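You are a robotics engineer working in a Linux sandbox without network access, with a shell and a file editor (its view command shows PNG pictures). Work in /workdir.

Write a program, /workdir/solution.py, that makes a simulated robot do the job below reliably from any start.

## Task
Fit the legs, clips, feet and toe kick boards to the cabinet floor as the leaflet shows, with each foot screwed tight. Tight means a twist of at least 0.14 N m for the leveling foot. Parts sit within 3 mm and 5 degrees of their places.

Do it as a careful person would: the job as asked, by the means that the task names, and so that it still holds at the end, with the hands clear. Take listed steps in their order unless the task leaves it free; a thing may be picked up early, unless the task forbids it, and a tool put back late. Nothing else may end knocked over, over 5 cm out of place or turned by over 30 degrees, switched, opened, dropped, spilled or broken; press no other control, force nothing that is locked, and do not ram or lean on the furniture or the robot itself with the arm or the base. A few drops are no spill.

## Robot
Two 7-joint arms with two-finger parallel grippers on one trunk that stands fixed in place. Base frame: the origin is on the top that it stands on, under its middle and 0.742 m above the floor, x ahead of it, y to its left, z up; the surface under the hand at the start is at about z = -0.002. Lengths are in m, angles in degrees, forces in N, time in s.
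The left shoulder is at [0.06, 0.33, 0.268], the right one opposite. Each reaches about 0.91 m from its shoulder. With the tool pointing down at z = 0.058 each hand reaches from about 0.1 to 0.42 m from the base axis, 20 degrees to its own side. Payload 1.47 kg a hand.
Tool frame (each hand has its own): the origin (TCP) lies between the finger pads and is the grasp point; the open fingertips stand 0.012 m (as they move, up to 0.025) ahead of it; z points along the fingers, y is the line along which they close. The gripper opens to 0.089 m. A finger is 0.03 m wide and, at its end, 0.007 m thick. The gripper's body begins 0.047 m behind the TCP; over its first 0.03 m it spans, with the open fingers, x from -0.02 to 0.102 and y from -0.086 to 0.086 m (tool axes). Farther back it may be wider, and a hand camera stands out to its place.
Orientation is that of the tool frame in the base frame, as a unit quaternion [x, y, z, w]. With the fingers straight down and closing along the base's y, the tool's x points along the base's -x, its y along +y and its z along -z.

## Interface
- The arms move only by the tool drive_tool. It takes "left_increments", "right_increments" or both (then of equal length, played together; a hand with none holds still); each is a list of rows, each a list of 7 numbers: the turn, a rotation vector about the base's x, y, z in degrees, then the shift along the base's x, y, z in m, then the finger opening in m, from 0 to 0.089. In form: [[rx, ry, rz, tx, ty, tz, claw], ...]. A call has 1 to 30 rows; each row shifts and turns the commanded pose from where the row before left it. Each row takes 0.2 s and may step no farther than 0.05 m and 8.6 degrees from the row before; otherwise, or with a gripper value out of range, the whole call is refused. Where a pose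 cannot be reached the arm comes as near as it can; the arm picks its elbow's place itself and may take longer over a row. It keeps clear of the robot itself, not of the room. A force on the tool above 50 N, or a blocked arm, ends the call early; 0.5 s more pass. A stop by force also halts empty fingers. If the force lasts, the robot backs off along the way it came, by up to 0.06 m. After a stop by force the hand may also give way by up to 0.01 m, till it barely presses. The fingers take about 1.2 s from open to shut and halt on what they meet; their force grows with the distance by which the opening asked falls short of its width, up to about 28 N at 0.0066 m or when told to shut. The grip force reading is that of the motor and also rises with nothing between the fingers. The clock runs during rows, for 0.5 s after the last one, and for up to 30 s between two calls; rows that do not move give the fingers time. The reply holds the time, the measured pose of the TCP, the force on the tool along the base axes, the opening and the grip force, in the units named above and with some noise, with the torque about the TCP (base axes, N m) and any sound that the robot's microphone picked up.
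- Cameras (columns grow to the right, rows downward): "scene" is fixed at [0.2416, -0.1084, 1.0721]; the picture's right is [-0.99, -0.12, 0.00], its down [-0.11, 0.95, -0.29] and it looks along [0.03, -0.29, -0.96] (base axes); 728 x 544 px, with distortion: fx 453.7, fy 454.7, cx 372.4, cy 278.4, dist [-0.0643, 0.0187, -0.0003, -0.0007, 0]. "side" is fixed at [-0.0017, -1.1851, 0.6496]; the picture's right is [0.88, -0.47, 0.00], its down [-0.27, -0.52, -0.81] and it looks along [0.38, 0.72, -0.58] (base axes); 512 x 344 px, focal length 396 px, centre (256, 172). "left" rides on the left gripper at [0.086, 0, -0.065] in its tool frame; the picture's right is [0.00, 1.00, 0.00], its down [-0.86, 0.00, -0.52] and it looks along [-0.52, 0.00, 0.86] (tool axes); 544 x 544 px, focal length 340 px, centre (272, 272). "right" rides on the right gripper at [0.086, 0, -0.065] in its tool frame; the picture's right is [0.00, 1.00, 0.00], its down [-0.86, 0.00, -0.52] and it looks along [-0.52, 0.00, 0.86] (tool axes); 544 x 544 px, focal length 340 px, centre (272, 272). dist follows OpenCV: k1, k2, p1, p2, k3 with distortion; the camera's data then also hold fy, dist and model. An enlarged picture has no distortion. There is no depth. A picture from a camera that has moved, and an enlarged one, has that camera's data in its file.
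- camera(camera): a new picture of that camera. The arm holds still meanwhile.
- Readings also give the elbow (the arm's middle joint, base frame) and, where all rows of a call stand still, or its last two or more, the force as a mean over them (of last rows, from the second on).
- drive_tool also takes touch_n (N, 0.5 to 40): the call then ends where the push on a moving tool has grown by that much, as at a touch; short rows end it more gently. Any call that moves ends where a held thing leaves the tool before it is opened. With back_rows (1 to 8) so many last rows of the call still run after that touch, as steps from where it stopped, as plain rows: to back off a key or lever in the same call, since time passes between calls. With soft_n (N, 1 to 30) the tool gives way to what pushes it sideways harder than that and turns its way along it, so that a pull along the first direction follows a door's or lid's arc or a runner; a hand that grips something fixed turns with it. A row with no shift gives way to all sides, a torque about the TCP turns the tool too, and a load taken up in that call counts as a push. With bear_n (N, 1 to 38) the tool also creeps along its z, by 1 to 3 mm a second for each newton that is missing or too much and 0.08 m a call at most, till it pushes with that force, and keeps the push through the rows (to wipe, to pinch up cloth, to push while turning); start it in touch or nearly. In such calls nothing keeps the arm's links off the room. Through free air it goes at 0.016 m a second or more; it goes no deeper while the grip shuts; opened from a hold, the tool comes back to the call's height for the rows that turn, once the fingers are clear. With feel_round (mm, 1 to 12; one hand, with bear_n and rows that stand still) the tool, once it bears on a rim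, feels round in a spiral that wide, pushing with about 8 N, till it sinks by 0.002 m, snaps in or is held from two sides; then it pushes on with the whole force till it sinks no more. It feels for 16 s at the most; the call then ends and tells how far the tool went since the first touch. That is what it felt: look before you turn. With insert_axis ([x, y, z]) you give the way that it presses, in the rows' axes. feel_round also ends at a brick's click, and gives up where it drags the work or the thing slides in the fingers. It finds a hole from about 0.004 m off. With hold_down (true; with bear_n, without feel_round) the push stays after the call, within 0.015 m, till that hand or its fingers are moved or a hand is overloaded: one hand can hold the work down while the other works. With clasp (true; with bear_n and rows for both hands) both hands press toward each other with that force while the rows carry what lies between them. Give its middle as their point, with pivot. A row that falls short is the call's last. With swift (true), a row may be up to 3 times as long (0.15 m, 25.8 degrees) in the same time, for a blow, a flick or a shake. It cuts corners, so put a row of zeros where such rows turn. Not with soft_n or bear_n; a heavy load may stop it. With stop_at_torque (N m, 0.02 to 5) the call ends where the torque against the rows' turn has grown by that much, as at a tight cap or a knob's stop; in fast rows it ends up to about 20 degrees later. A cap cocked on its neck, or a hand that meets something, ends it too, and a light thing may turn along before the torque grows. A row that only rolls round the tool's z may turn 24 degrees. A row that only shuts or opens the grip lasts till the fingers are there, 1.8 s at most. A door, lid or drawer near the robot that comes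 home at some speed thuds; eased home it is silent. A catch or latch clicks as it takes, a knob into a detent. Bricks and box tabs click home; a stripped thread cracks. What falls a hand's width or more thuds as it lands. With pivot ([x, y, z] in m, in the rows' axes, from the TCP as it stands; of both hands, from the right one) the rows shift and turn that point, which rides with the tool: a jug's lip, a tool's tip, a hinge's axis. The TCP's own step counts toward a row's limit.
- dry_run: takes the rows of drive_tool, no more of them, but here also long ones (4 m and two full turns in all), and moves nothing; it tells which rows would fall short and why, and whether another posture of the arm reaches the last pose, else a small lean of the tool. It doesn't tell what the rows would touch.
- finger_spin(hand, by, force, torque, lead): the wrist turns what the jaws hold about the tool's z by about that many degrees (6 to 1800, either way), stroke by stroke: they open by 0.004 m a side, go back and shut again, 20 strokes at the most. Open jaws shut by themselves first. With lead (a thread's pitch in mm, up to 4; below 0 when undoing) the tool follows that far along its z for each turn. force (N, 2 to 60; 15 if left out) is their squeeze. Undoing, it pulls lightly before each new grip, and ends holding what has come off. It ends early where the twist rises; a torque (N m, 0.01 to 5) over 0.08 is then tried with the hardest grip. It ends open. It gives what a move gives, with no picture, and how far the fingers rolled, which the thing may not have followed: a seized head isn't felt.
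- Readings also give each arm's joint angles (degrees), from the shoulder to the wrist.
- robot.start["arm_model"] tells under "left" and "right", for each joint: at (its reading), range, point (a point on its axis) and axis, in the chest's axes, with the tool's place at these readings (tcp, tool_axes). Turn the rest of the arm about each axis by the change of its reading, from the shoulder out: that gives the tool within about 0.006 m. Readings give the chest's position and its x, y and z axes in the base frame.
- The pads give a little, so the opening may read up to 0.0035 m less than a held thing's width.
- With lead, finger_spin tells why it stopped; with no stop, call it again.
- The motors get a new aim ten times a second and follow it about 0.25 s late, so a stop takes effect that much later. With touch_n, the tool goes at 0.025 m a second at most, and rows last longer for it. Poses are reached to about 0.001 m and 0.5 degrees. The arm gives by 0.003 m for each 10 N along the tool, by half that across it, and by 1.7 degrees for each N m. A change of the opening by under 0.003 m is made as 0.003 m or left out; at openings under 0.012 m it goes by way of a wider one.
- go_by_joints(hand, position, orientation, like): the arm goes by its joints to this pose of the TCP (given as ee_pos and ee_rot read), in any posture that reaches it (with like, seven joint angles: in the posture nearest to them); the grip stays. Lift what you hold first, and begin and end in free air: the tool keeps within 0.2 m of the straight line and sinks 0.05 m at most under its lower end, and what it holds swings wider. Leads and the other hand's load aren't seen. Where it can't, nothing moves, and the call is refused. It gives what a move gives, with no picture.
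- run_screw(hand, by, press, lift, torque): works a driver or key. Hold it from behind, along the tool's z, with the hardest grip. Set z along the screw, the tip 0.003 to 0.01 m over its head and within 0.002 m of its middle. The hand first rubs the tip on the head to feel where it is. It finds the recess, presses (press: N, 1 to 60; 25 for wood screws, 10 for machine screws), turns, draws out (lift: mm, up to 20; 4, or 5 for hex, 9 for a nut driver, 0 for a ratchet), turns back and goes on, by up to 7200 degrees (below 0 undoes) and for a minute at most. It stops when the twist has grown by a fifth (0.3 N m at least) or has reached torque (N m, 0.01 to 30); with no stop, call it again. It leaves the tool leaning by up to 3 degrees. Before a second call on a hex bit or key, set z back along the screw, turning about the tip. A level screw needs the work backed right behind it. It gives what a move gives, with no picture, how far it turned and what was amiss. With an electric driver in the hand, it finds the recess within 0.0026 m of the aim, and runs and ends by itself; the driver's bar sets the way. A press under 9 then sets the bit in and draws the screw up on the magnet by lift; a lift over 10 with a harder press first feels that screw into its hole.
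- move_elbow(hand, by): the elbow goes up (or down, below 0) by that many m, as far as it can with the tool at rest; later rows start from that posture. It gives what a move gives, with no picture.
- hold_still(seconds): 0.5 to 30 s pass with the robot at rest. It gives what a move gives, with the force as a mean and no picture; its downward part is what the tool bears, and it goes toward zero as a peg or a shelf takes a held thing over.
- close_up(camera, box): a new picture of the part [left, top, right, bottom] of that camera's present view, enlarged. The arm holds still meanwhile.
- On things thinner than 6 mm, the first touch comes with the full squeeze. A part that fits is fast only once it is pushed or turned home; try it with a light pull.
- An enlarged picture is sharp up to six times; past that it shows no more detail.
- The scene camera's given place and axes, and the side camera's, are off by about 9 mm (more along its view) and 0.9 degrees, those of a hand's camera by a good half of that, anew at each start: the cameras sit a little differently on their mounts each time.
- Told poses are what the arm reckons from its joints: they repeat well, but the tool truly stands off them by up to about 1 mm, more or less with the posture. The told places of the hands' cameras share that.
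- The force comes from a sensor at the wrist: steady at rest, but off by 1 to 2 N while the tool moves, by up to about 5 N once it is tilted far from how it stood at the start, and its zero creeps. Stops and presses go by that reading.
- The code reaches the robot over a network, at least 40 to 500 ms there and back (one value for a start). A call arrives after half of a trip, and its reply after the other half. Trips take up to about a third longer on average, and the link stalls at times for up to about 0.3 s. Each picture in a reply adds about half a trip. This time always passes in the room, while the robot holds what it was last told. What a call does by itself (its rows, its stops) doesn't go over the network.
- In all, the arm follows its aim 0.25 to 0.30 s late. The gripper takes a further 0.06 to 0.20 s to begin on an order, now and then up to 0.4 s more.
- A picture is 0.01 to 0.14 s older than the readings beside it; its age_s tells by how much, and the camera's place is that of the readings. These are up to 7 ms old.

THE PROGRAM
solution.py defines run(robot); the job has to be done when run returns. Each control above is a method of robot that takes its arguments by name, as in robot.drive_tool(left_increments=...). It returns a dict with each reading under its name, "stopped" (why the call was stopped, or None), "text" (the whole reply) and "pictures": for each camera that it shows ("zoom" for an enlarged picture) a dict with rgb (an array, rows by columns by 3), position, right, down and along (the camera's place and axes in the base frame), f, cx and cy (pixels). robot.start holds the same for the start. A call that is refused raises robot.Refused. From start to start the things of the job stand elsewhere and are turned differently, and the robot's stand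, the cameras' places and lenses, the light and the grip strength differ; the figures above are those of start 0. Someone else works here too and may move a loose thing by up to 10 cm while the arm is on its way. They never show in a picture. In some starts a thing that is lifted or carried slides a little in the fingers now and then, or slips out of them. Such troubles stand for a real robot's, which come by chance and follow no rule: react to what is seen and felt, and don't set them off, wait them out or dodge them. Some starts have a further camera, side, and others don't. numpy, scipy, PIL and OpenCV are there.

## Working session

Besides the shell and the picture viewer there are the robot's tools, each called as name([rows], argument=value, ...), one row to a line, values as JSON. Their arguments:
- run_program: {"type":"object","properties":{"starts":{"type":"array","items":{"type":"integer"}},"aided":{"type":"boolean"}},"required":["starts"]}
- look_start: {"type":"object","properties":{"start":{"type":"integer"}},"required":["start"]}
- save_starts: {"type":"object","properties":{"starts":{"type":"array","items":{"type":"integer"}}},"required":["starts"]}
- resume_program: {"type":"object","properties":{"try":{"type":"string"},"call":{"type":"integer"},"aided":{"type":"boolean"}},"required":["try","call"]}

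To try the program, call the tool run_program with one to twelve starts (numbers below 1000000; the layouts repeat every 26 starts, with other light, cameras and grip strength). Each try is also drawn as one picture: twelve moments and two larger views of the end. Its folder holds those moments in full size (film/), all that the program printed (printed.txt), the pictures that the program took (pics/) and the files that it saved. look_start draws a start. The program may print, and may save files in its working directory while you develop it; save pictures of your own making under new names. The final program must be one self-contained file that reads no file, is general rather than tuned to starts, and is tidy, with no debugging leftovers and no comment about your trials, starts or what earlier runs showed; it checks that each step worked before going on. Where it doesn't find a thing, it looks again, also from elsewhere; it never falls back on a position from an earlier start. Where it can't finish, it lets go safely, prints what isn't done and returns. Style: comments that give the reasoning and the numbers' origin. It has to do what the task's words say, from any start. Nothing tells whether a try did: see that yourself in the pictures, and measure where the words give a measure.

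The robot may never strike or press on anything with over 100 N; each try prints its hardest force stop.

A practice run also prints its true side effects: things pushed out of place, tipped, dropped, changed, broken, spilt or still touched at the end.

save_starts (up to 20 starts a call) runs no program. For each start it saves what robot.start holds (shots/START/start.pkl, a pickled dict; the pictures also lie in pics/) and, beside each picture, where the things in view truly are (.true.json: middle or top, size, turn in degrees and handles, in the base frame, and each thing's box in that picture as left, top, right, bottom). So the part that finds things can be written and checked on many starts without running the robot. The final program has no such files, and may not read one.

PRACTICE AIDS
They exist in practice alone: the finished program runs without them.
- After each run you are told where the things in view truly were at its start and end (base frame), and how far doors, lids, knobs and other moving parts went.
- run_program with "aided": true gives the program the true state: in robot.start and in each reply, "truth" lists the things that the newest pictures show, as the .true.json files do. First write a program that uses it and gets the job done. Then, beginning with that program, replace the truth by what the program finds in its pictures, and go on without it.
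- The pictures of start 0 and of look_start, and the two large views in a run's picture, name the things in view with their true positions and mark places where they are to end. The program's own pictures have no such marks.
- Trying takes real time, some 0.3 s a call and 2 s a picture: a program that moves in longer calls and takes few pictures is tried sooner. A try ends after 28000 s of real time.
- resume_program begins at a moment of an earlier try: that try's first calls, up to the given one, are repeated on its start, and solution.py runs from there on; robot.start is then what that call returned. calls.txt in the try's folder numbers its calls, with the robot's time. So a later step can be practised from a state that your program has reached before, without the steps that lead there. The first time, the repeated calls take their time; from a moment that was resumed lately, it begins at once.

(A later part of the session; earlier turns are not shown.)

```bash
cd /workdir; cat src/30_parts.py src/40_vision.py
```

```text
# ---------------------------------------------------------------- the things of the job

def edges_of(block, rounding=0.0, hollow=False):
    """Points on a block's edges: each with the normals of the two faces that meet there, the
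    radius by which the edge is rounded, and whether it shows other than as an outline.
    Of a hollow, only the rim round its mouth is given."""
    x, y, z = np.eye(3)
    core = block.half - rounding
    rows = []
    if block.round:
        around = turn('z', np.linspace(0, 360, int(10 + block.half[0]), False))[:, :3, 0]
        for out, up in itertools.product(around, (z,) if hollow else (z, -z)):
            rows.append([*(out + up) * core, *(-out if hollow else out), *up, rounding, 1])
        if not hollow:
            for a, b, height in itertools.product((x, -x), (y, -y), (-0.6, -0.2, 0.2, 0.6)):
                rows.append([*z * core * height, *a, *b, block.half[0], 0])
    else:
        for a, b in itertools.combinations((x, -x, y, -y, -z, z), 2):
            along = np.cross(a, b) * core
            if along.any() and (b is z or not hollow):
                count = int(1.7 * norm(along) ** 0.5)
                for share in (2 * np.arange(count) + 1) / count - 1:
                    rows.append([*(a + b) * core + 0.93 * share * along,
                                 *(-a if hollow else a), *b, rounding, 1])
    rows = np.array(rows)
    rotation = block.pose[:3, :3].T
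    return np.c_[apply(block.pose, rows[:, :3]), rows[:, 3:6] @ rotation,
                 rows[:, 6:9] @ rotation, rows[:, 9:]]


def square_ring(outer, inner, low, high):
    wall = box((outer - inner) / 2, outer, low, high, (outer + inner) / 4)
    return [wall.at(turn('z', angle)) for angle in (0, 90, 180, 270)]


def tilted(angles, spins):
    """Tilts by these angles to all sides, of a thing that is alike after 1 / spins of a turn."""
    return [turn('y', angle) @ turn('z', side)
            for angle in angles for side in range(0, 360 // spins, 45)]


class Kind:
    """The shape and looks of one kind of thing.

    colour: its main one.  colours: that of each block.  marks: points on it, by colour.
    rests: the ways it can lie, as turns from upright.
    tilts: the same for when it leans; the search finds it from 20 degrees off one of these.
    spins: how many turns about its z leave it alike.  twins: moves that leave it nearly alike.
    flips: the half turns among those that only a detail tells apart.
    """

    def __init__(self, name, count, colour, blocks, edges, holes=(), marks=None, colours=(),
                 rests=(), tilts=(), spins=1, twins=(), flips=()):
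        self.name, self.count, self.colour, self.blocks = name, count, colour, blocks
        self.colours = colours or [colour] * len(blocks)
        self.spins, self.twins, self.flips = spins, [*twins, *flips], flips
        edges = np.vstack(edges)
        # Where one block carries on another's face there is no edge to be seen.
        beside = edges[:, :3] + (edges[:, 9:10] + 0.6) * edges[:, 3:6] - 0.3 * edges[:, 6:9]
        self.edges = np.vstack([edges[self.distance(beside) > 0],
                                *[edges_of(hole, hollow=True) for hole in holes]])
        self.skin = np.vstack([edges_of(block)[:, :3] for block in blocks])
        low, high = self.skin.min(0), self.skin.max(0)
        self.middle, self.size = (low + high) / 2, (high - low).max()
        self.rests = [self.resting(rest) for rest in (np.eye(4), *rests)]
        self.layings = [self.resting(rest) for rest in (np.eye(4), *rests) if not rest[2, 3]]
        self.leanings = self.layings + [self.resting(tilt) for tilt in tilts]
        self.grain = max(3.0, self.size / 55)  # The step of the coarse search.
        points = np.random.default_rng(0).uniform(low - 2, high + 2, (9000, 3))
        for hole in holes:
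            points = points[(hole.distance(points) > 2) | (not hole.round)]
        points = points[np.abs(self.distance(points) - 1) < 1][:400]
        self.marks = {key: self.on_surface(np.array(at, float))
                      for key, at in {colour: points, **(marks or {})}.items()}

    def distance(self, points):
        return np.min([block.distance(points) for block in self.blocks], 0)

    def on_surface(self, points):
        """The points brought to the surface along the slope of the distance, and its normals."""
        depth = self.distance(points)[:, None]
        normals = unit(self.distance(points[:, None] + 0.01 * np.eye(3)) - depth)
        return points - depth * normals, normals

    def resting(self, rotation):
        """Its pose when turned like this on a table, with its middle over the origin."""
        x, y, _ = rotation[:3, :3] @ self.middle
        return shift(-x, -y, -(self.skin @ rotation[2, :3]).min()) @ rotation

    def outline(self, pose, eye):
        """The edge points that show from the eye, and the way out across each edge."""
        eye = apply(inv(pose), eye)[0]
        centres, a, b, radii, creases = np.split(self.edges, [3, 6, 9, 10], 1)
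        sight = unit(eye - centres)
        faces = sum((normal * sight).sum(1, keepdims=True) > 0 for normal in (a, b))
        across = unit(np.cross(np.cross(a, b), sight))
        across *= np.sign((across * (a + b)).sum(1, keepdims=True) + 1e-9)
        out = np.where(faces == 1, across, unit(a + b))
        points = centres + radii * out
        hidden = self.hides(np.vstack([points + out, centres + (radii + 0.7) * (a + b) * creases]),
                            eye).reshape(2, -1).all(0)
        shows = ((faces == 1) | (faces * creases == 2))[:, 0] & ~hidden
        return apply(pose, points[shows]), across[shows] @ pose[:3, :3].T

    def tops(self, colour, pose, eye):
        """The marks that show from the eye. Side faces mirror the green mat, which spoils all
        colours but gold, so the other marks have to face up."""
        points, normals = self.marks[colour]
        eye = apply(inv(pose), eye)[0]
        toward = unit(eye - points) if colour == 'gold' else pose[2, :3]
        points = (points + 0.5 * normals)[(normals * toward).sum(1) > 0.4]
        return apply(pose, points[~self.hides(points, eye)])

    def hides(self, points, eye):
        return np.any([block.hides(points, eye, 0.2) for block in self.blocks], 0)

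    def balls(self, pose):
        return np.c_[apply(pose, self.skin[::2]), np.zeros(len(self.skin[::2]))]


# The sizes are the parts' own; the details were measured in close-ups. Each kind's frame is under
# its middle when it stands upright; the clip's is under the middle of its square.
SOCKETS = [shift(x, y, 21) for x in (-90, 90) for y in (-52.3, 52.3)]
EYE = 33.0  # From the middle of a clip's square to its eye, along x.
PIN = 16.0  # From a board's mid-plane to its pins, along y.


def make_floor():
    panel, plate, socket = box(260, 230, 0, 18), box(68, 50, -3, 0), box(42, 42, 0, 18)
    screws = [cylinder(7, 0, 1, x).at(place) for place in SOCKETS for x in (-28, 28)]
    blocks = [panel, *[block.at(place) for place in SOCKETS for block in (plate, socket)]]
    marks = {'wood': list(itertools.product((-120, -30, 30, 120), (-105, 0, 105), [18])),
             'black': [place[:3, 3] + [x, y, 0] for place in SOCKETS
                       for x in (-28, 28) for y in (-15, 15)]}
    return Kind('cabinet floor', 1, 'wood', blocks, [edges_of(block) for block in blocks], screws,
                marks, ['wood'] + ['black'] * 8, spins=2)


def make_leg():
    bar = box(30, 30, 0, 85)
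    return Kind('leg', 4, 'grey', [bar], [edges_of(bar, 1.5)],
                holes=[cylinder(19.5, 84, 85), cylinder(16.5, 60, 84.6)],
                rests=[turn('y', 90)], tilts=tilted((25, 50, 72), 4), spins=4,
                flips=[shift(z=85) @ turn('y', 180)])


def make_clip():
    neck, eye = box(8, 10, 0, 14, 23), cylinder(15.6, 0, 14, EYE)
    edges = [edges_of(block) for block in (box(40.2, 40.2, 0, 14), neck, eye)]
    flip = shift(z=14) @ turn('x', 180)
    holes = [hole.at(side) for side in (np.eye(4), flip)
             for hole in (box(31.2, 31.2, 0, 14), cylinder(8.2, 0, 13.6, EYE))]
    return Kind('clip', 4, 'white', [*square_ring(40.2, 31.2, 0, 14), neck, eye], edges, holes,
                rests=[turn('y', -90), turn('x', 90), turn('x', -90)], tilts=tilted((30, 62), 1))


def make_foot():
    head, stem, tip = cylinder(43.8, 22.5, 35), cylinder(14.6, 3, 22.5), cylinder(9, 0, 3)
    # It can also lie on rim and tip, stand on its rim like a wheel, or lie on its head.
    return Kind('foot', 4, 'black', [head, stem, tip], [edges_of(head, 1), edges_of(stem, 1)],
                rests=[shift(z=5), turn('y', 51), turn('y', 90), turn('y', 180)],
                tilts=tilted((25, 120, 150), 24), spins=24, flips=[shift(z=57.5) @ turn('y', 180)])


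def make_board():
    plank = box(260, 12, 0, 90)
    brackets = [box(10, 14.5, 38, 42, x, 13.25) for x in (-90, 90)]
    pins = [cylinder(6, 21, 38, x, PIN) for x in (-90, 90)]
    marks = {'steel': [(x, 14, 42) for x in (-90, 90)] + [(x, PIN + 3, 31) for x in (-90, 90)],
             'gold': [(x, -6, 78) for x in range(-100, 101, 50)]}
    flips = [shift(z=45) @ turn(axis, 180) @ shift(z=-45) for axis in 'zyx']
    # It can also stand in its stand, lie on its striped face, or lie on its pins and top edge.
    return Kind('board', 2, 'black', [plank, *brackets, *pins],
                [edges_of(block) for block in (plank, *brackets)], marks=marks,
                rests=[shift(z=5), turn('x', 90), turn('x', -106.8)],
                tilts=turn('x', [25, -25, 50, -50, 70, -70, -90, 110, -125]),
                twins=[shift(12), shift(-12)], flips=flips)


def make_holder():
    bar = box(44, 260, 0, 26)
    holes = [cylinder(18, 5, 26, 0, y) for y in (-108, -36, 36, 108)]
    return Kind('foot holder', 1, 'wood', [bar], [edges_of(bar)], holes, spins=2,
                twins=[shift(y=72), shift(y=-72)])


def make_stand():
    rails = [box(150, 15, 0, 17, 0, y) for y in (-14.5, 14.5)]
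    return Kind('board stand', 2, 'wood', rails, [edges_of(rail) for rail in rails], spins=2)


def make_leaflet():
    slope = shift(y=-95.5, z=1) @ turn('x', -30)
    base, sheet = box(420, 193, 0, 3), box(420, 2, 0, 304).at(slope)
    ribs = [box(4, 96 - y, 0, 1.6 * (y + 96), x, (96 + y) / 2)
            for x in (-140, 140) for y in (-50, 0, 30)]
    # Only the base and the sheet's margin are sure to be free of print.
    margin = [(x, -2, z) for x in both(204) for z in range(60, 300, 40)]
    margin += [(x, -2, 297) for x in range(-160, 161, 40)]
    blank = [*itertools.product(both(0, 100, 195), (30, 80), [4]), *apply(slope, margin)]
    # Ribs and print look like its ends, so it is tried all along its length, in steps a fit spans.
    twins = [turn('z', a) @ shift(x) for x in both(0, 28, 56, 84, 112, 0) for a in (0, 180)]
    return Kind('leaflet', 4, 'paper', [base, sheet, *ribs], [edges_of(base), edges_of(sheet)],
                marks={'paper': blank}, twins=twins)


FLOOR, LEG, CLIP, FOOT, BOARD = make_floor(), make_leg(), make_clip(), make_foot(), make_board()
HOLDER, STAND, LEAFLET = make_holder(), make_stand(), make_leaflet()
STEM = Kind('stem', 4, 'black', FOOT.blocks, [edges_of(FOOT.blocks[1], 1)])  # That of a foot.

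# Where the leaflet puts each part, in the cabinet floor's frame and in the leaflet's order: the
# clips lie on the sockets with their eyes to the long edges, and the boards' pins drop into these.
SEATS = {LEG: SOCKETS,
         CLIP: [place @ shift(z=18) @ turn('z', 90 * np.sign(place[1, 3])) for place in SOCKETS],
         FOOT: [place @ shift(z=65) for place in SOCKETS],
         BOARD: [turn('z', side) @ shift(0, -52.3 - EYE - PIN, 18) for side in (0, 180)]}
# How far above its seat each part meets the mouth of socket, leg or eye.
ENTRY = {LEG: 18, CLIP: 67, FOOT: 20, BOARD: 14}


class Thing:
    def __init__(self, kind, pose):
        self.kind, self.pose = kind, pose
        self.seat = None  # Once it is set in: its place in the cabinet floor's frame.
        self.home = False  # Whether it was felt to be right down, or tight.
        self.missed = False  # Whether a look from above has failed to show it.
        self.sure = 0.0  # The evidence that it is the way round that it is taken to be.
        self.tries = []  # The arms and grips that were used on it, so that others get a turn.

    def blocks(self):
        return [block.at(self.pose) for block in self.kind.blocks]

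    def middle(self):
        return apply(self.pose, self.kind.middle)[0]
# ---------------------------------------------------------------- seeing

# Colours as ranges of log(red / green), log(blue / green) and log(green), less the green mat's:
# that takes out the light and the camera's cast. Read from pictures of each material.
COLOURS = {'mat': ((-0.10, -0.05, -1.0), (0.05, 0.03, 0.4)),
           'wood': ((0.18, -0.45, -0.8), (0.50, -0.07, 0.8)),
           'gold': ((0.20, -1.20, -0.8), (0.60, -0.45, 1.5)),
           'black': ((0.13, 0.03, -3.0), (0.25, 0.14, 0.15)),
           'grey': ((0.11, 0.06, -0.1), (0.22, 0.14, 0.5)),
           'white': ((0.12, -0.02, 0.35), (0.25, 0.17, 1.2)),
           'paper': ((0.12, -0.02, 0.1), (0.23, 0.17, 1.2))}
COLOUR_FADE = np.float32([0.06, 0.05, 0.3])  # Beyond its range a colour fades out over this.
ABOVE = np.array([0, 0, 3000.0])
CORNERS = np.array(list(itertools.product((-1, 1), repeat=3)))


def tones(rgb):
    red, green, blue = cv2.split(np.log(cv2.GaussianBlur(np.float32(rgb), (0, 0), 0.9) + 4))
    # Near the top of the scale (log 259 = 5.55) things are brighter than they read.
    return np.dstack([red - green, blue - green, green + 2 * np.maximum(green - 5.4, 0)])


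def faint(brightness):
    """The step in grey levels that counts as half an edge; the grain makes a third of it."""
    return 3 + 0.065 * brightness


def sample(image, pixels):
    """The image at these sub-pixel places (a 2D array of them)."""
    return cv2.remap(image, np.float32(pixels), None, cv2.INTER_LINEAR,
                     borderMode=cv2.BORDER_REPLICATE)


def told_pose(picture):
    pose = shift(*1000 * np.array(picture['position']))
    axes = np.array([picture['right'], picture['down'], picture['along']]).T
    pose[:3, :3] = Rotation.from_matrix(axes).as_matrix()
    return pose


class Camera:
    """A hand's camera: where it is said to sit, how far off it is, and how it shows the mat."""

    def __init__(self, picture, tool):
        self.mount = inv(tool) @ told_pose(picture)
        self.error = np.eye(4)
        self.mats = []

    def mat_tone(self, tone):
        """The cast stays the same, but the exposure changes from picture to picture."""
        tone = tone[::4, ::4]
        green = (tone[..., 0] + tone[..., 1] < -0.18) & (tone[..., 0] < -0.06)
        if green.mean() > 0.15 or not self.mats:
            self.mats.append(np.median(tone[green], 0))
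        return np.float32([*np.median(self.mats, 0)[:2], self.mats[-1][2]])


class View:
    """A picture, with the robot's own parts (balls) marked in it."""

    def __init__(self, picture, camera, balls):
        self.camera, self.told = camera, told_pose(picture)
        # The told centre counts from the picture's corner, OpenCV from its first pixel's middle.
        self.f, self.centre = picture['f'], np.array([picture['cx'], picture['cy']]) - 0.5
        self.shape = picture['rgb'].shape[1::-1]
        tone = tones(picture['rgb'])
        self.tone = tone - camera.mat_tone(tone)
        # Grey parts can be just as bright as the mat, so hue gets more weight than brightness.
        mix = np.float32([[0.33, 0.33, 0.33], [1.5, -1.5, 0], [0, -0.8, 0.8]])
        self.image = cv2.GaussianBlur(np.float32(picture['rgb']), (0, 0), 0.7) @ mix.T
        self.balls = balls
        self.mark_robot()

    def mark_robot(self):
        self.robot_depth = np.full(self.tone.shape[:2], 1e4, np.float32)
        pixels, depths = self.project(self.balls[:, :3])
        for i in np.argsort(-depths):
            radius = 1.15 * self.balls[i, 3]
            if depths[i] > 2 * radius and np.abs(pixels[i]).max() < 5000:
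                cv2.circle(self.robot_depth, tuple(map(int, pixels[i])),
                           int(radius * self.f / depths[i]), float(depths[i]), -1)

    def pose(self):
        return self.told @ self.camera.error

    def project(self, points):
        pose = self.pose()
        local = (points - pose[:3, 3]) @ pose[:3, :3]
        return local[..., :2] / np.maximum(local[..., 2:], 1) * self.f + self.centre, local[..., 2]

    def sees(self, points, blocks=()):
        """Which points are in the picture and hidden neither by the robot nor by these blocks."""
        pixels, depths = self.project(points)
        seen = ((pixels > 4) & (pixels < np.subtract(self.shape, 5))).all(1) & (depths > 20)
        if seen.any():
            seen &= depths < sample(self.robot_depth, pixels[None].round())[0]
            eye, middle = self.pose()[:3, 3], points.mean(0)
            line, spread = unit(middle - eye), norm(points - middle, axis=1).max()
            for block in blocks:
                off = block.pose[:3, 3] - eye
                if norm(off - off @ line * line) < spread + norm(block.half):
                    seen &= ~block.hides(points, eye, -0.5)
        return seen

    def brightness(self, points):
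        return sample(self.tone, self.project(points)[0])[..., 2]

    def likeness(self, colour, pixels=None):
        """From 0 to 1, how well the picture has this colour: all over, or at these places."""
        tone = self.tone if pixels is None else sample(self.tone, pixels)
        low, high = np.float32(COLOURS[colour])
        beyond = np.maximum(low - tone, tone - high) / COLOUR_FADE
        return np.clip(1 - np.maximum(np.maximum(beyond[..., 0], beyond[..., 1]), beyond[..., 2]),
                       0, 1)

    def outline(self, kind, pose, blocks):
        if not self.sees(apply(pose, kind.skin[::7])).any():
            return (), ()
        points, across = kind.outline(pose, self.pose()[:3, 3])
        seen = self.sees(points, blocks)
        return points[seen], across[seen]

    def marks(self, kind, colour, pose, blocks):
        """How well each of a thing's marks of one colour has it, of those that show."""
        points = kind.tops(colour, pose, self.pose()[:3, 3])
        points = points[self.sees(points, blocks)]
        return self.likeness(colour, self.project(points[None])[0])[0] if len(points) else ()

    def evidence(self, kind, known, table):
        """For the coarse search, a small picture and the matrix that projects into it. It holds
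        the kind's colour, the heading of level edges (as cosine and sine of twice the angle) and
        a weight, which is 0 on the robot and on what the known things account for."""
        like = self.likeness(kind.colour)
        alike, unlike = np.zeros((2, *like.shape), np.uint8)
        for thing in known:
            for block, colour in zip(thing.blocks(), thing.kind.colours):
                pixels, depths = self.project(apply(block.pose, block.half * CORNERS))
                if depths.min() > 10 and block.pose[2, 3] > table:
                    cv2.fillConvexPoly(alike if colour in (kind.colour, 'paper') else unlike,
                                       cv2.convexHull(np.int32(pixels)), 1)
        unlike[cv2.dilate(like, np.ones((7, 7))) > 0.5] = 0  # A part may lie on top of those.
        weight = (self.robot_depth > 5000) & (cv2.dilate(alike | unlike, np.ones((3, 3))) == 0)
        pose = self.pose()
        size = min(int(self.shape[0] * (pose[2, 3] - table) / self.f * 2 / kind.grain), 544)
        scale = size / self.shape[0]
        image, like, weight = (cv2.resize(np.float32(each), None, fx=scale, fy=scale,
                                          interpolation=cv2.INTER_AREA)
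                               for each in (self.image, like, weight))
        f, (cx, cy) = self.f * scale, (self.centre + 0.5) * scale - 0.5
        v, u = np.indices(like.shape, np.float32)[..., None]
        du, dv = cv2.Sobel(image, -1, 1, 0) / 4, cv2.Sobel(image, -1, 0, 1) / 4
        right, down, along = np.complex64(pose[0, :3] + 1j * pose[1, :3])
        edge = ((du * right + dv * down - (du * (u - cx) + dv * (v - cy)) / f * along) ** 2).sum(2)
        edge /= np.abs(edge) + faint(image[..., 0]) ** 2
        return (np.float32(np.dstack([like, edge.real, edge.imag, weight > 0]) * weight[..., None]),
                np.array([[f, 0, cx], [0, f, cy], [0, 0, 1]]) @ inv(pose)[:3])

    def find_edges(self, points, across, colour, reach):
        """For each point: how far across (mm) the picture's edge is, how clear it is (0 to 1)
        and how large a pixel is there. Near edges with the thing's colour inside are preferred."""
        pixel = self.project(points)[1] / self.f
        reach = np.maximum(reach, 2.5 * pixel)
        count = int(np.clip(np.median(reach / pixel), 5, 30))
        steps = np.arange(-count - 1, count + 2) / count
        offsets = steps * reach[:, None]
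        pixels = self.project(points[:, None] + offsets[..., None] * across[:, None])[0]
        # The contrast over two pixels, averaged along the edge to quieten the grain.
        way = unit(pixels[:, -1:] - pixels[:, :1])
        side = 2 * way[..., ::-1] * [1, -1]
        span = way * np.maximum(reach / count / pixel, 1)[:, None, None]
        contrast = norm(sum(sample(self.image, pixels + k * side + span)
                            - sample(self.image, pixels + k * side - span)
                            for k in (-1, 0, 1)), axis=2) / 3
        before, here, after = contrast[:, :-2], contrast[:, 1:-1], contrast[:, 2:]
        weak = faint(sample(self.image, pixels[:, 1:-1])[..., 0])
        clear = (here >= before) * (here > after) * here ** 2 / (here ** 2 + weak ** 2)
        inside = self.likeness(colour, pixels[:, 1:-1] - 1.5 * span)
        pick = (clear * (0.5 + inside) * np.exp(-1.5 * steps[1:-1] ** 2)).argmax(1)
        pick = np.arange(len(points)), pick
        peak = (before - after)[pick] / (2 * (before + after - 2 * here)[pick] - 1e-6)
        return offsets[:, 1:-1][pick] + np.clip(peak, -1, 1) * reach / count, clear[pick], pixel


def bare(points, views):
    """At which of these points two or more views show the mat."""
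    return sum(view.likeness('mat', view.project(points[None])[0])[0] * view.sees(points)
               for view in views) > 1.5


def levers(frame, points, across):
    """How far each point goes across its edge for a unit step in each of a frame's six ways."""
    points, across = (points - frame[:3, 3]) @ frame[:3, :3], across @ frame[:3, :3]
    return np.c_[across, np.radians(np.cross(points, across))]


def fit(kind, pose, views, blocks, play, reaches, frame=None, cameras=()):
    """Moves a thing till its edges lie on those in the views (Gauss-Newton), and returns its pose.

    play: how far off it may be in the six ways of `frame` (by default level, at its middle).
    reaches: how far to look for edges in each round.  cameras: their errors are fitted too.
    """
    frame = shift(*Thing(kind, pose).middle()) if frame is None else frame
    # The task gives a hand camera's error as about 5 mm and 0.5 degrees.
    firmness = np.concatenate([play, *[(4, 4, 4, 0.5, 0.5, 0.5)] * len(cameras)]) ** -2.0
    state = np.concatenate([np.zeros(6), *[step_to(np.eye(4), each.error) for each in cameras]])
    in_frame = inv(frame) @ pose
    for reach in reaches:
        rows, misses, weights, scales = [], [], [], []
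        for view in views:
            points, across = view.outline(kind, pose, blocks)
            if len(points) < 8:
                continue
            miss, clear, pixel = view.find_edges(points, across, kind.colour, reach)
            rows.append(np.hstack([levers(frame, points, across),
                                   *[-levers(view.pose(), points, across) * (each is view.camera)
                                     for each in cameras]]))
            misses.append(miss)
            # An edge is found to about a pixel, and the shapes are right to about 0.3 mm.
            weights.append(clear / (pixel ** 2 + 0.3 ** 2))
            scales.append(np.maximum(reach / 3, 0.7 * pixel))
        if not rows:
            break
        rows = np.vstack(rows)
        misses, weights, scales = map(np.concatenate, (misses, weights, scales))
        step = np.zeros(len(state))
        for width in (3, 1.5, 1, 1):  # Edges that disagree with the rest count less and less.
            weighted = rows.T * weights / (1 + ((misses - rows @ step) / scales / width) ** 2) ** 2
            step = np.linalg.solve(weighted @ rows + np.diag(firmness),
                                   weighted @ misses - firmness * state)
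        state += step
        pose = frame @ moved(np.eye(4), state[:6]) @ in_frame
        for camera, error in zip(cameras, state[6:].reshape(-1, 6)):
            camera.error = moved(np.eye(4), error)
    return pose


def edge_match(kind, pose, views, blocks, rough=False, doubt=10.0):
    """From 0 to 1, how much of the thing's outline the views show in place. A few points prove
    nothing, so `doubt` misses are added."""
    slack = kind.grain * (0.75 if rough else 0.25)
    # Edges are summed by their heading (on the table, or in the one picture), so that one long line
    # doesn't pass for a whole outline.
    axes = (views[0].pose() if len(views) == 1 else np.eye(3))[:3, :2]
    found, wanted = np.zeros((2, 2)), doubt / 2 * np.eye(2)
    for view in views:
        points, across = view.outline(kind, pose, blocks)
        if len(points) >= 8:
            miss, clear, pixel = view.find_edges(points, across, kind.colour, 2 * slack)
            hits = clear * np.exp(-0.5 * (miss / np.maximum(pixel, slack)) ** 2)
            across = across @ axes
            found += across.T * hits @ across
            wanted += across.T @ across
    return np.sqrt(abs(det(found)) / det(wanted))


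def match(kind, pose, views, blocks, rough=False):
    """From 0 to 1, how well the views show the thing there: edges in place, and colour right."""
    views = [view for view in views if view.sees(apply(pose, kind.skin[::7])).any()]
    marks = [each for view in views for each in view.marks(kind, kind.colour, pose, blocks)]
    return edge_match(kind, pose, views, blocks, rough) * np.mean(marks or [0])


def guesses(kind, views, known, table, area, rests):
    """For each of these ways for a thing to lie, its likeliest poses in an area (two corners).

    The views are laid over each other on level planes. On the plane through a real edge or top
    face they agree, and there the thing's outline is tried at each place and heading.
    """
    grain = kind.grain
    rim = int(kind.size * 0.75 / grain) + 2
    low = np.array(area[0]) - rim * grain
    nx, ny = (np.subtract(area[1], area[0]) / grain).astype(int) + 1
    evidence = [view.evidence(kind, known, table) for view in views if rests]

    @functools.cache
    def plane(level):
        grid = np.array([[grain, 0, low[0]], [0, grain, low[1]],
                         [0, 0, table + level * grain], [0, 0, 1]])
        *sums, weight = cv2.split(sum(
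            cv2.warpPerspective(image, lens @ grid, (nx + 2 * rim, ny + 2 * rim),
                                flags=cv2.INTER_LINEAR | cv2.WARP_INVERSE_MAP)
            for image, lens in evidence))
        return np.array(sums) / (weight + 0.5)

    def at(points):
        for i, j, level in np.round(points / grain).astype(int) + [rim, rim, 0]:
            yield plane(level)[:, j:j + ny, i:i + nx]

    for rest in rests:
        points, across = kind.outline(rest, ABOVE)
        tops = kind.tops(kind.colour, rest, ABOVE)[:24]
        some = np.random.default_rng(0).permutation(len(points))[:70]
        normals = np.arctan2(across[some, 1], across[some, 0])
        period = 360 / kind.spins if abs(rest[2, 2]) > 0.99 else 360
        best, best_yaw = np.zeros((2, ny, nx), np.float32)
        for yaw in np.arange(0, period, np.degrees(3 * grain / kind.size)):
            spin = turn('z', yaw)
            angles = np.float32(2 * (normals + np.radians(yaw)))
            edges = sum(cell[1] * np.cos(angle) + cell[2] * np.sin(angle)
                        for cell, angle in zip(at(apply(spin, points[some])), angles)) / len(some)
            score = edges * sum(cell[0] for cell in at(apply(spin, tops))) / len(tops)
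            best_yaw[score > best] = yaw
            best = np.maximum(best, score)
        peaks = np.argwhere((best == cv2.dilate(best, np.ones((7, 7)))) & (best > 0.04))
        yield [shift(area[0][0] + i * grain, area[0][1] + j * grain, table)
               @ turn('z', float(best_yaw[j, i])) @ rest
               for j, i in peaks[np.argsort(-best[tuple(peaks.T)])[:80]]]
```

```bash
cd /workdir; cat src/45_scene.py src/60_looking.py
```

```text
# ---------------------------------------------------------------- what is where

# What stands on the table at the robot's own place, sized from pictures: the camera pole with
# its foot and bracket, and each arm's flange and cable plug.
FIXTURES = [cylinder(104, -20, 48, -5), box(185, 56, -20, 104, -30),
            cylinder(46, 0, 1000).at(shift(-8, 0, 100) @ turn('y', -11.7))]
FIXTURES += [block for y in (-330, 330)
             for block in (cylinder(128, -20, 25, 60, y), box(70, 70, -20, 110, -5, y))]

IN_REACH = (-160, -1200), (560, 1200)  # As far as the arms get with the tool down.
SPREAD = 640  # The work mat reaches this far to either side of the cabinet floor.
CONVINCING = 0.3  # Real things match by 0.4 to 0.8, chance likenesses by less than this.
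ON_TABLE = 1, 1, 0, 0, 0, 1  # In which of the six ways a thing on the table can be off.


class Scene:
    """The things on the table, as last seen."""

    def __init__(self):
        self.things = []
        self.table = 0.0
        self.floor = self.mat = None
        self.hints = {}  # For each kind, where the last search saw something faintly like it.
        self.unseen = [box(600, 2400, 0, 275, 740)]  # Room for leaflets, till they are found.

    def all(self, kind):
        return [thing for thing in self.things if thing.kind is kind]

    def loose(self, kind):
        return [thing for thing in self.all(kind) if thing.seat is None]

    def free_seats(self, kind):
        return [seat for seat in SEATS[kind]
                if not any(thing.seat is seat for thing in self.things)]

    def blocks(self, *without):
        return FIXTURES + self.unseen + [block for thing in self.things if thing not in without
                                         for block in thing.blocks()]

    def obstacles(self, *without):
        return self.blocks(*without) + [box(3000, 3000, -99, self.table - 1)]

    def skyline(self, *without, top=np.inf):
        """What long moves avoid: also the height of a board all over, since things get moved."""
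        return self.blocks(*without) + [box(3000, 3000, -99, min(self.table + 100, top))]

    def gap(self, thing, pose):
        """How far a thing at this pose would be from all others."""
        skin = apply(pose, thing.kind.skin)
        return clearance(skin[None], np.zeros(len(skin)), self.blocks(thing))[0]

    @contextlib.contextmanager
    def supposing(self, things):
        """Lets these stand for all the things there are, to think ahead."""
        real, self.things = self.things, things
        yield
        self.things = real

    def area(self):
        """Two corners of the part of the table that goes with the cabinet floor."""
        return np.clip(square(self.floor.middle(), SPREAD), *IN_REACH)

    def height(self, thing):
        """How far a part that is set in stands above its seat."""
        return thing.pose[2, 3] - self.floor.pose[2, 3] - thing.seat[2, 3]

    def upon_table(self, kind, pose):
        """A fit may sink a thing into the table by a mm or two, where no finger could follow."""
        return shift(z=max(self.table - apply(pose, kind.skin)[:, 2].min(), 0)) @ pose

    def on_work(self, thing):
        """Whether some of a thing lies over the cabinet floor."""
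        skin = apply(inv(self.floor.pose) @ thing.pose, thing.kind.skin)
        return (np.abs(skin[:, :2]) < FLOOR.blocks[0].half[:2]).all(1).any()

    def forget(self, thing):
        """Drops a thing, and with a fitted one those that were on top of it."""
        self.things = [other for other in self.things if other is not thing and (
            thing.seat is None or other.seat is None or other.seat[2, 3] < thing.seat[2, 3]
            or not np.allclose(other.seat[:2, 3], thing.seat[:2, 3]))]

    def move(self, thing, pose):
        for fitted in self.things if thing is self.floor else ():
            if fitted.seat is not None:
                fitted.pose = pose @ inv(thing.pose) @ fitted.pose
        thing.pose = pose

    def tell_way_round(self, thing, views):
        """Flips a part's pose, if the views have shown it that way round by more than a hint.
        Old evidence is capped, so that plain views from close by outweigh it."""
        def evidence(pose):
            weigh = {LEG: hole_evidence, FOOT: stem_evidence, BOARD: trim_evidence}[thing.kind]
            return weigh(pose, views, self.blocks(thing))

        if thing.kind.flips:
            other = max((thing.pose @ flip for flip in thing.kind.flips), key=evidence)
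            thing.sure = min(thing.sure, 2) + evidence(thing.pose) - evidence(other)
            if thing.sure < -0.3:
                thing.pose, thing.sure, thing.seat, thing.home = other, -thing.sure, None, False

    def confirm(self, thing, views):
        """Whether the views show a thing about where it was; if so, its pose is updated."""
        kind, blocks = thing.kind, self.blocks(thing)
        if thing.seat is None:
            score, pose = settle(kind, thing.pose, views, blocks)
        else:
            score, pose = settle_over(kind, self.floor.pose, thing.seat, views, blocks)
        if score > CONVINCING:
            self.move(thing, self.upon_table(kind, pose))
            self.tell_way_round(thing, views)
            thing.home = thing.home and self.height(thing) < 4.5  # Heights are seen to 2 mm.
        # Fitted parts hide and shade each other, and one that was felt home needs less proof.
        return score > CONVINCING / (1 + thing.home)

    def sightings(self, thing, views):
        """How many of the views are near enough to a thing, and would show most of its top."""
        tops = thing.kind.tops(thing.kind.colour, thing.pose, thing.pose[:3, 3] + ABOVE)
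        return sum(view.sees(tops, self.blocks(thing)).mean() > 0.6
                   for view in views if apart(view.pose(), thing.pose) < 600)

    def follow_floor(self, views):
        """Seeks the cabinet floor afresh. If it was moved, a fit from its old pose can settle on
        the wrong edges and match half as well; a new pose has to beat that by more than chance."""
        floor, near = self.floor, square(self.floor.middle(), 150)
        best = max(1.15 * settle(FLOOR, floor.pose, views, FIXTURES)[0], CONVINCING)
        for pose in next(guesses(FLOOR, views, [], self.table, near, FLOOR.rests))[:3]:
            score, pose = settle(FLOOR, pose, views, FIXTURES)
            if score > best:
                best = score
                self.move(floor, pose @ turn('z', 180 * (pose[:, 0] @ floor.pose[:, 0] < 0)))

    def refresh(self, views, area):
        """Drops what the views ought to show and don't, and searches for all that is missing."""
        work_shows = sum(view.sees(self.floor.middle()[None])[0] for view in views) > 1
        if work_shows:
            self.follow_floor(views)
        self.confirm(self.floor, views)
        racks = self.all(STAND) + self.all(HOLDER)
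        self.search_seats(views)  # What has fallen into a seat hides the parts below it.
        for thing in list(self.things):
            # A fitted clip is mostly hidden, but it can go nowhere without its leg.
            stays = (thing.kind in (FLOOR, LEAFLET)
                     or thing.home and (thing.kind is CLIP or not work_shows))
            if not stays and self.sightings(thing, views) > 1 and not self.confirm(thing, views):
                self.forget(thing)
        self.search_seats(views)
        for kind in BOARD, STAND, HOLDER, LEG, CLIP, FOOT:
            self.search(kind, views, area, fallen=kind in SEATS)
        for rack in racks:  # One that hasn't turned up elsewhere lies under a fallen board.
            if rack not in self.things and self.lacks(rack.kind):
                self.things.append(rack)

    def search_seats(self, views):
        """Adds the missing parts that the views show in a free seat."""
        for kind in SEATS:
            for seat in self.free_seats(kind):
                thing = Thing(kind, self.floor.pose @ seat)
                thing.seat = seat
                if self.lacks(kind) and self.confirm(thing, views):
                    self.things.append(thing)
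                    if thing.seat is not None and self.height(thing) > ENTRY[kind] - 2:
                        thing.seat = None  # It only lies on the rim.

    def lacks(self, kind):
        return kind.count - len(self.all(kind))

    def taken(self, kind, pose):
        """Whether a known thing is already where this one would be."""
        tops, skin = kind.tops(kind.colour, pose, pose[:3, 3] + ABOVE), apply(pose, kind.skin)
        alike = [block for thing in self.all(kind) for block in thing.blocks()]
        return (np.mean(clearance(tops[:, None], np.zeros(1), self.blocks()) < 2) > 0.3
                or np.mean(clearance(skin[:, None], np.zeros(1), alike) < 1) > 0.05)

    def lying(self, kind, views, area):
        """The likeliest poses, each after its match, for a thing that lies on the table."""
        blocks = self.blocks()
        for poses in guesses(kind, views, self.things, self.table, area, kind.rests):
            poses = [pose for pose in poses if not self.taken(kind, pose)][:15]
            poses[1:] = sorted(poses[1:], key=lambda pose: -match(kind, pose, views, blocks, True))
            for pose in poses[:self.lacks(kind) + 2]:
                best = settle(kind, pose, views, blocks)
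                for twin in kind.twins if best[0] > CONVINCING / 2 else ():
                    if apply(best[1] @ twin, kind.skin)[:, 2].min() > self.table - 5:
                        best = max(best, settle(kind, best[1] @ twin, views, blocks), key=first)
                yield best

    def leaning(self, kind, views, area):
        """The same for a part that leans on something or lies on top of it: on stand, cabinet
        floor or holder (17 to 26 mm high), on a socket (39) or flat on a fitted leg (106)."""
        rests = [shift(z=level) @ rest for level in (0, 21, 39) for rest in kind.leanings]
        rests.append(shift(z=106) @ rests[0])
        blocks = self.blocks()
        poses = [pose for each in guesses(kind, views, self.things, self.table, area, rests)
                 for pose in each[:3] if not self.taken(kind, pose)]
        poses.sort(key=lambda pose: -match(kind, pose, views, blocks, rough=True))
        return [lean(kind, pose, views, blocks) for pose in poses[:8]]

    def search(self, kind, views, area, fallen=False, least=CONVINCING):
        """Adds the things of a kind that the views show and that aren't known yet."""
        lacking = None
        while self.lacks(kind) not in (0, lacking):  # Clear finds may crowd out faint ones.
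            lacking, found = self.lacks(kind), list(self.lying(kind, views, area))
            found += self.leaning(kind, views, area) if fallen else []
            self.hints[kind] = []
            for score, pose in sorted(found, key=first, reverse=True):
                if score < CONVINCING / 2 or not self.lacks(kind) or self.taken(kind, pose):
                    continue
                thing = Thing(kind, self.upon_table(kind, pose))
                if score > least:
                    self.things.append(thing)
                    self.tell_way_round(thing, views)
                elif all(norm(hint - thing.middle()) > 150 for hint in self.hints[kind]):
                    self.hints[kind].append(thing.middle())


def hole_evidence(pose, views, blocks):
    """How much the views speak for a hole in a leg's upper end (above 0), or against it."""
    grid = np.mgrid[-4:5:4, -11:12:2, 85:86].reshape(3, -1).T
    evidence = 0
    for view in views:
        sight = apply(inv(pose), view.pose()[:3, 3])[0] - [0, 0, 85]
        pixels = 16 * view.f * sight[2] / (sight @ sight)  # The narrow way across the 16 mm hole.
        # Three lines across the end face, square to the line of sight.
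        points = apply(pose @ turn('z', 90 * (abs(sight[1]) > abs(sight[0]))), grid)
        if pixels > 4 and view.sees(points, blocks).all():
            tone = view.brightness(points.reshape(3, -1, 3)).mean(0)
            tone -= np.linspace(tone[:2].mean(), tone[-2:].mean(), len(tone))
            # The log brightness wavers by about 0.04 across a plain end, and by 0.3 across a hole.
            evidence += min(10 * np.ptp(tone) - 1.4, 1) * min(pixels / 8, 4)
    return evidence


def stem_evidence(pose, views, blocks):
    """The same for a foot's stem; from above, a foot that lies on its head looks much like one that
    stands. The stem's edges match by 0.3 to 0.7 where it is, and by about 0.1 where it isn't."""
    return sum(3 * (edge_match(STEM, pose, [view], blocks, doubt=2) - 0.25)
               for view in views if len(view.outline(STEM, pose, blocks)[0]) >= 8)


def trim_evidence(pose, views, blocks):
    """The same for a board's gold stripe and steel brackets being where this pose has them."""
    evidence = 0
    for view in views:
        signs = list(view.marks(BOARD, 'gold', pose, blocks))
        for point in BOARD.tops('steel', pose, view.pose()[:3, 3]):
            points = point + np.outer((0, -11, 11), pose[:3, 0])
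            if view.sees(points, blocks).all():
                # A lit board can be as bright as shaded steel, so the steel is held against what
                # lies beside it: its log brightness is 0.4 to 1.2 higher.
                steel, *beside = view.brightness(points[None])[0]
                signs.append(np.clip(2 * (steel - max(beside)), 0, 1))
        # Places without the trim give signs of about 0.1, those with it 0.7 and more.
        evidence += np.sum(np.subtract(signs, 0.3)) * min(200 / apart(view.pose(), pose), 1)
    return evidence


def settle(kind, pose, views, blocks):
    """From a rough pose on the table to the best one near it; returns its match first."""
    reaches = kind.grain * np.array([2, 1.5, 1, 0.5, 0.3])
    pose = fit(kind, pose, views, blocks, 3 * np.array(ON_TABLE) + 0.003, reaches)
    score = match(kind, pose, views, blocks)
    if kind in SEATS and score > CONVINCING / 2 and len(views) > 2:
        return max((score, pose), lean(kind, pose, views, blocks), key=first)
    return score, pose


def lean(kind, pose, views, blocks):
    """The same for a part that may lean on something. With three more ways to fit it always
    matches a bit better, so its match is marked down."""
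    pose = fit(kind, pose, views, blocks, [6] * 6, kind.grain * np.array([2, 2, 1.5, 1, 0.5, 0.3]))
    return match(kind, pose, views, blocks) / 1.15, pose


def settle_over(kind, floor, seat, views, blocks):
    """The same for a part in its seat, or anywhere on the straight way into it. A leg has play in
    its socket, so it may lean by a few degrees with all that it bears."""
    start = max((floor @ seat @ shift(z=height) for height in range(0, ENTRY[kind], 4)),
                key=lambda pose: match(kind, pose, views, blocks, rough=True))
    pose = fit(kind, start, views, blocks, (0.3, 0.3, 1, 0.003, 0.003, 1), (5, 3, 2, 1, 1))
    if match(kind, pose, views, blocks) < CONVINCING and len(views) > 2:
        pose = fit(kind, start, views, blocks, (0.1, 0.1, 1, 1, 1, 1), (8, 5, 3, 2, 1, 1),
                   floor @ shift(*seat[:2, 3], 21))
        pose = pose if pose[2, 2] > np.cos(np.radians(5)) else start
    return match(kind, pose, views, blocks), pose


def square(point, half):
    return point[:2] - half, point[:2] + half
# ---------------------------------------------------------------- looking

# Places for the hand cameras (x, y, z) with the tool's yaw and lean. Between them they show all
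# that the arms can reach from at least three sides, also behind boards and beside the arms' feet.
STATIONS = {
    'right': [(110, -660, 430, -90, 20), (330, -770, 450, -130, 20), (320, -610, 420, 170, 20),
              (540, -640, 520, -100, 20), (520, -380, 520, -20, 20), (320, -460, 420, 0, 15),
              (320, -290, 420, 70, 20), (320, -120, 420, 150, 20), (170, -90, 430, 90, 15)],
    'left': [(300, 450, 450, 20, 20), (500, 270, 520, 90, 20), (330, 200, 420, 0, 15),
             (170, 90, 430, -90, 15), (320, 40, 420, -170, 20), (480, -40, 520, -90, 20),
             (290, -200, 430, -10, 20)]}
# Further ones for work that lies far out to a side, given for the left.
OUTPOSTS = [(330, 900, 430, 30, 20), (190, 1030, 420, 90, 15), (60, 900, 420, 160, 20)]


class Watcher:
    """Keeps the scene up to date. Only the hand cameras are used: they show finer detail than the
    fixed ones, and their errors can be measured by turning them."""

    def __init__(self, scene, mover):
        self.mover, self.scene = mover, scene
        self.cameras = {arm: Camera(mover.robot.start['pictures'][arm.name], arm.tool)
                        for arm in mover.arms}

    def picture(self, arm):
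        picture = self.mover.call('camera', camera=arm.name)['pictures'][arm.name]
        return View(picture, self.cameras[arm],
                    np.vstack([each.balls() for each in self.mover.arms]))

    def visit(self, arm, tools):
        """The views with the tool at those of these poses that it can get to."""
        views = []
        for tool in tools:
            found = self.mover.reach(arm, [tool], arm.load(), self.scene.skyline(arm.held))
            if found:
                with contextlib.suppress(Refusal):
                    self.mover.travel(arm, found[0][0])
                    views.append(self.picture(arm))
        return views

    def call_at(self, arm, stations):
        back = shift(*-self.cameras[arm].mount[:3, 3])
        return self.visit(arm, [shift(x, y, z) @ down(yaw, lean) @ back
                                for x, y, z, yaw, lean in stations])

    def sweep(self):
        """Views of the table in front of the robot."""
        return [view for arm in self.mover.arms[::-1]
                for view in self.call_at(arm, STATIONS[arm.name])]

    def outskirts(self):
        """Views of the work mat's end, if it lies beyond what a sweep shows well."""
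        y = self.scene.floor.pose[1, 3]
        arm = self.mover.arms[int(y > 0)]
        return self.call_at(arm, [np.multiply(outpost, [1, arm.side, 1, arm.side, 1])
                                  for outpost in OUTPOSTS if outpost[1] < abs(y) + SPREAD - 100])

    def map_mat(self, views):
        """Points on the table, each with how far the work mat reaches all round it. What shows in
        another colour, and isn't a part, may be tape or someone else's."""
        (_, right), (far, left) = self.scene.area()
        grid = np.dstack(np.mgrid[40:far:10, right:left:10, 0:1]) + [0, 0, self.scene.table]
        points = grid.reshape(-1, 3)
        parts = [block for kind in SEATS for part in self.scene.all(kind)
                 for block in part.blocks()]
        mat = bare(points, views) | (clearance(points[:, None], np.zeros(1), parts) < 20)
        depth = distance_transform_edt(np.pad(mat.reshape(grid.shape[:2]), 1), 10)[1:-1, 1:-1]
        return np.c_[points, depth.ravel()]

    def gaps_in_row(self, views):
        """Leaflets are propped up in a row behind the work, from the table's right end on. Wherever
        in that row neither a leaflet nor the bare mat was seen, there may be one more."""
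        row = sorted(leaflet.pose[1::-1, 3].tolist() for leaflet in self.scene.all(LEAFLET))
        right = self.scene.mat[self.scene.mat[:, 3] > 10, 1].min()
        for y in np.arange(right + 120, IN_REACH[1][1], 60):
            x = np.interp(y, *np.transpose(row)) if row else IN_REACH[1][0]
            strip = np.linspace((x - 80, y, 0), (x + 80, y, 0), 9)
            if all(abs(y - at) > 250 for at, _ in row) and bare(strip, views).mean() < 0.3:
                yield box(240, 90, 0, 275, x, y)

    def facing(self, arm, point, distance, yaw, lean):
        """The tool's pose that brings a point above the picture's middle, clear of the fingers."""
        ahead = apply(self.cameras[arm].mount, distance * np.array([0, -0.25, 1]))[0]
        return shift(*point) @ down(yaw, lean) @ shift(*-ahead)

    def around(self, arm, point, distance, count):
        """Views of a point from up to `count` sides that differ as much as they can."""
        options = []
        for lean, yaw in itertools.product((0, -20), range(0, 360, 30)):
            tool = self.facing(arm, point, distance, yaw, lean)
            found = self.mover.reach(arm, [tool], arm.load(), self.scene.skyline(arm.held))
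            if found and found[1] > TRAVEL_ROOM / 2:
                options.append((found[0][0, 6], tool))
        chosen = options[:1]
        while len(chosen) < min(count, len(options)):
            chosen.append(max(options, key=lambda option: min(
                norm(step_to(option[1], tool)[3:]) for _, tool in chosen)))
        chosen.sort(key=first, reverse=bool(arm.joints[6] > 0))
        return self.visit(arm, [tool for _, tool in chosen])

    def look_round(self, point):
        """Brings the scene up to date near a point. Returns the views."""
        views = []
        for arm in sorted(self.mover.arms, key=lambda arm: norm(arm.tool[:3, 3] - point)):
            if len(views) < 3:
                views += self.around(arm, point, 400, 4)
        if views:
            self.scene.refresh(views, square(point, 260))
        return views

    def follow_hints(self):
        """Has a closer look at what may be a missing part."""
        for kind, hints in list(self.scene.hints.items()):
            for hint in hints[:2]:
                if kind in SEATS and self.scene.lacks(kind):
                    self.look_round(hint)

    def look_again(self, point):
        """Looks round a point and then, if a part is still missing, at the whole table."""
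        views = self.look_round(point)
        if any(map(self.scene.lacks, SEATS)):
            self.scene.refresh(views + self.outskirts() + self.sweep(), self.scene.area())
            self.follow_hints()
        for leg in self.scene.loose(LEG):
            # The hole of a leg that has fallen shows only from beyond its end.
            yaw = np.degrees(np.arctan2(leg.pose[1, 2], leg.pose[0, 2]))
            for side, arm in itertools.product((0, 180, 40, 140, 220, 320), self.mover.arms):
                if leg.sure < 1 and leg.pose[2, 2] < 0.9:
                    tool = self.facing(arm, leg.middle(), 280, yaw + side, -22)
                    self.scene.tell_way_round(leg, self.visit(arm, [tool]))

    def feel_table(self):
        """The table's height, from a touch on a bare place of the 18 mm cabinet floor."""
        places = (0, 0), (0, 80), (0, -80), (100, 0), (-100, 0)
        for place, arm, yaw in itertools.product(places, self.mover.arms, range(0, 360, 30)):
            tool = self.scene.floor.pose @ shift(*place, 18 + fingertip(0)) @ down(yaw)
            found = self.mover.reach(arm, [shift(z=140) @ tool, shift(z=18) @ tool], hand_balls(0),
                                     self.scene.obstacles())
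            if found and found[1] > TRAVEL_ROOM / 2:
                self.mover.travel(arm, found[0][0])
                arm.opening = 0
                self.mover.drive(arm, shift(z=18) @ tool, pace=15)
                if not self.mover.rise(arm, -36, pace=2, touch_n=3):
                    raise Setback('the cabinet floor was not felt where it was seen')
                height = arm.tool[2, 3] - fingertip(0) - 18
                self.mover.rise(arm, 140)
                self.mover.fingers(arm, WIDEST)
                return height
        raise Setback('the cabinet floor is out of reach')

    def calibrate(self, views):
        """Fits the cabinet floor and both cameras' errors at once: no other errors make one pose
        agree with views from all sides."""
        floor = self.scene.floor
        floor.pose = fit(FLOOR, floor.pose, views, FIXTURES, (20, 20, 0.003, 0.003, 0.003, 5),
                         (16, 12, 8, 5, 3, 2, 1, 1), cameras=list(self.cameras.values()))
        self.scene.table = floor.pose[2, 3]

    def survey(self):
        """Finds the cabinet floor, the cameras' errors, the table's height and all the things."""
        scene = self.scene
        views = self.sweep()
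        rough = next(guesses(FLOOR, views, [], scene.table, IN_REACH, FLOOR.rests))
        if not rough:
            raise Setback('the cabinet floor is not to be seen')
        scene.floor = Thing(FLOOR, rough[0])
        scene.things = [scene.floor]
        self.calibrate(views)
        views += self.outskirts()
        for arm in self.mover.arms[::-1]:
            views += self.around(arm, scene.floor.middle(), 290, 4)
        # A camera that sits higher on the hand looks just like a lower table; a touch tells which.
        scene.floor.pose[2, 3] = self.feel_table()
        self.calibrate(views)
        if match(FLOOR, scene.floor.pose, views, FIXTURES) < CONVINCING:
            raise Setback('the views of the cabinet floor do not agree')
        for view in views:
            view.mark_robot()
        scene.unseen = []
        # Print is full of edges, so chance likenesses of a leaflet match by up to 0.4.
        scene.search(LEAFLET, views, ((400, -1100), (800, 900)), least=0.4)
        for kind in BOARD, STAND, HOLDER, LEG, CLIP, FOOT:
            scene.search(kind, views, scene.area())
        scene.mat = self.map_mat(views)
        scene.unseen = list(self.gaps_in_row(views))
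        self.follow_hints()
```

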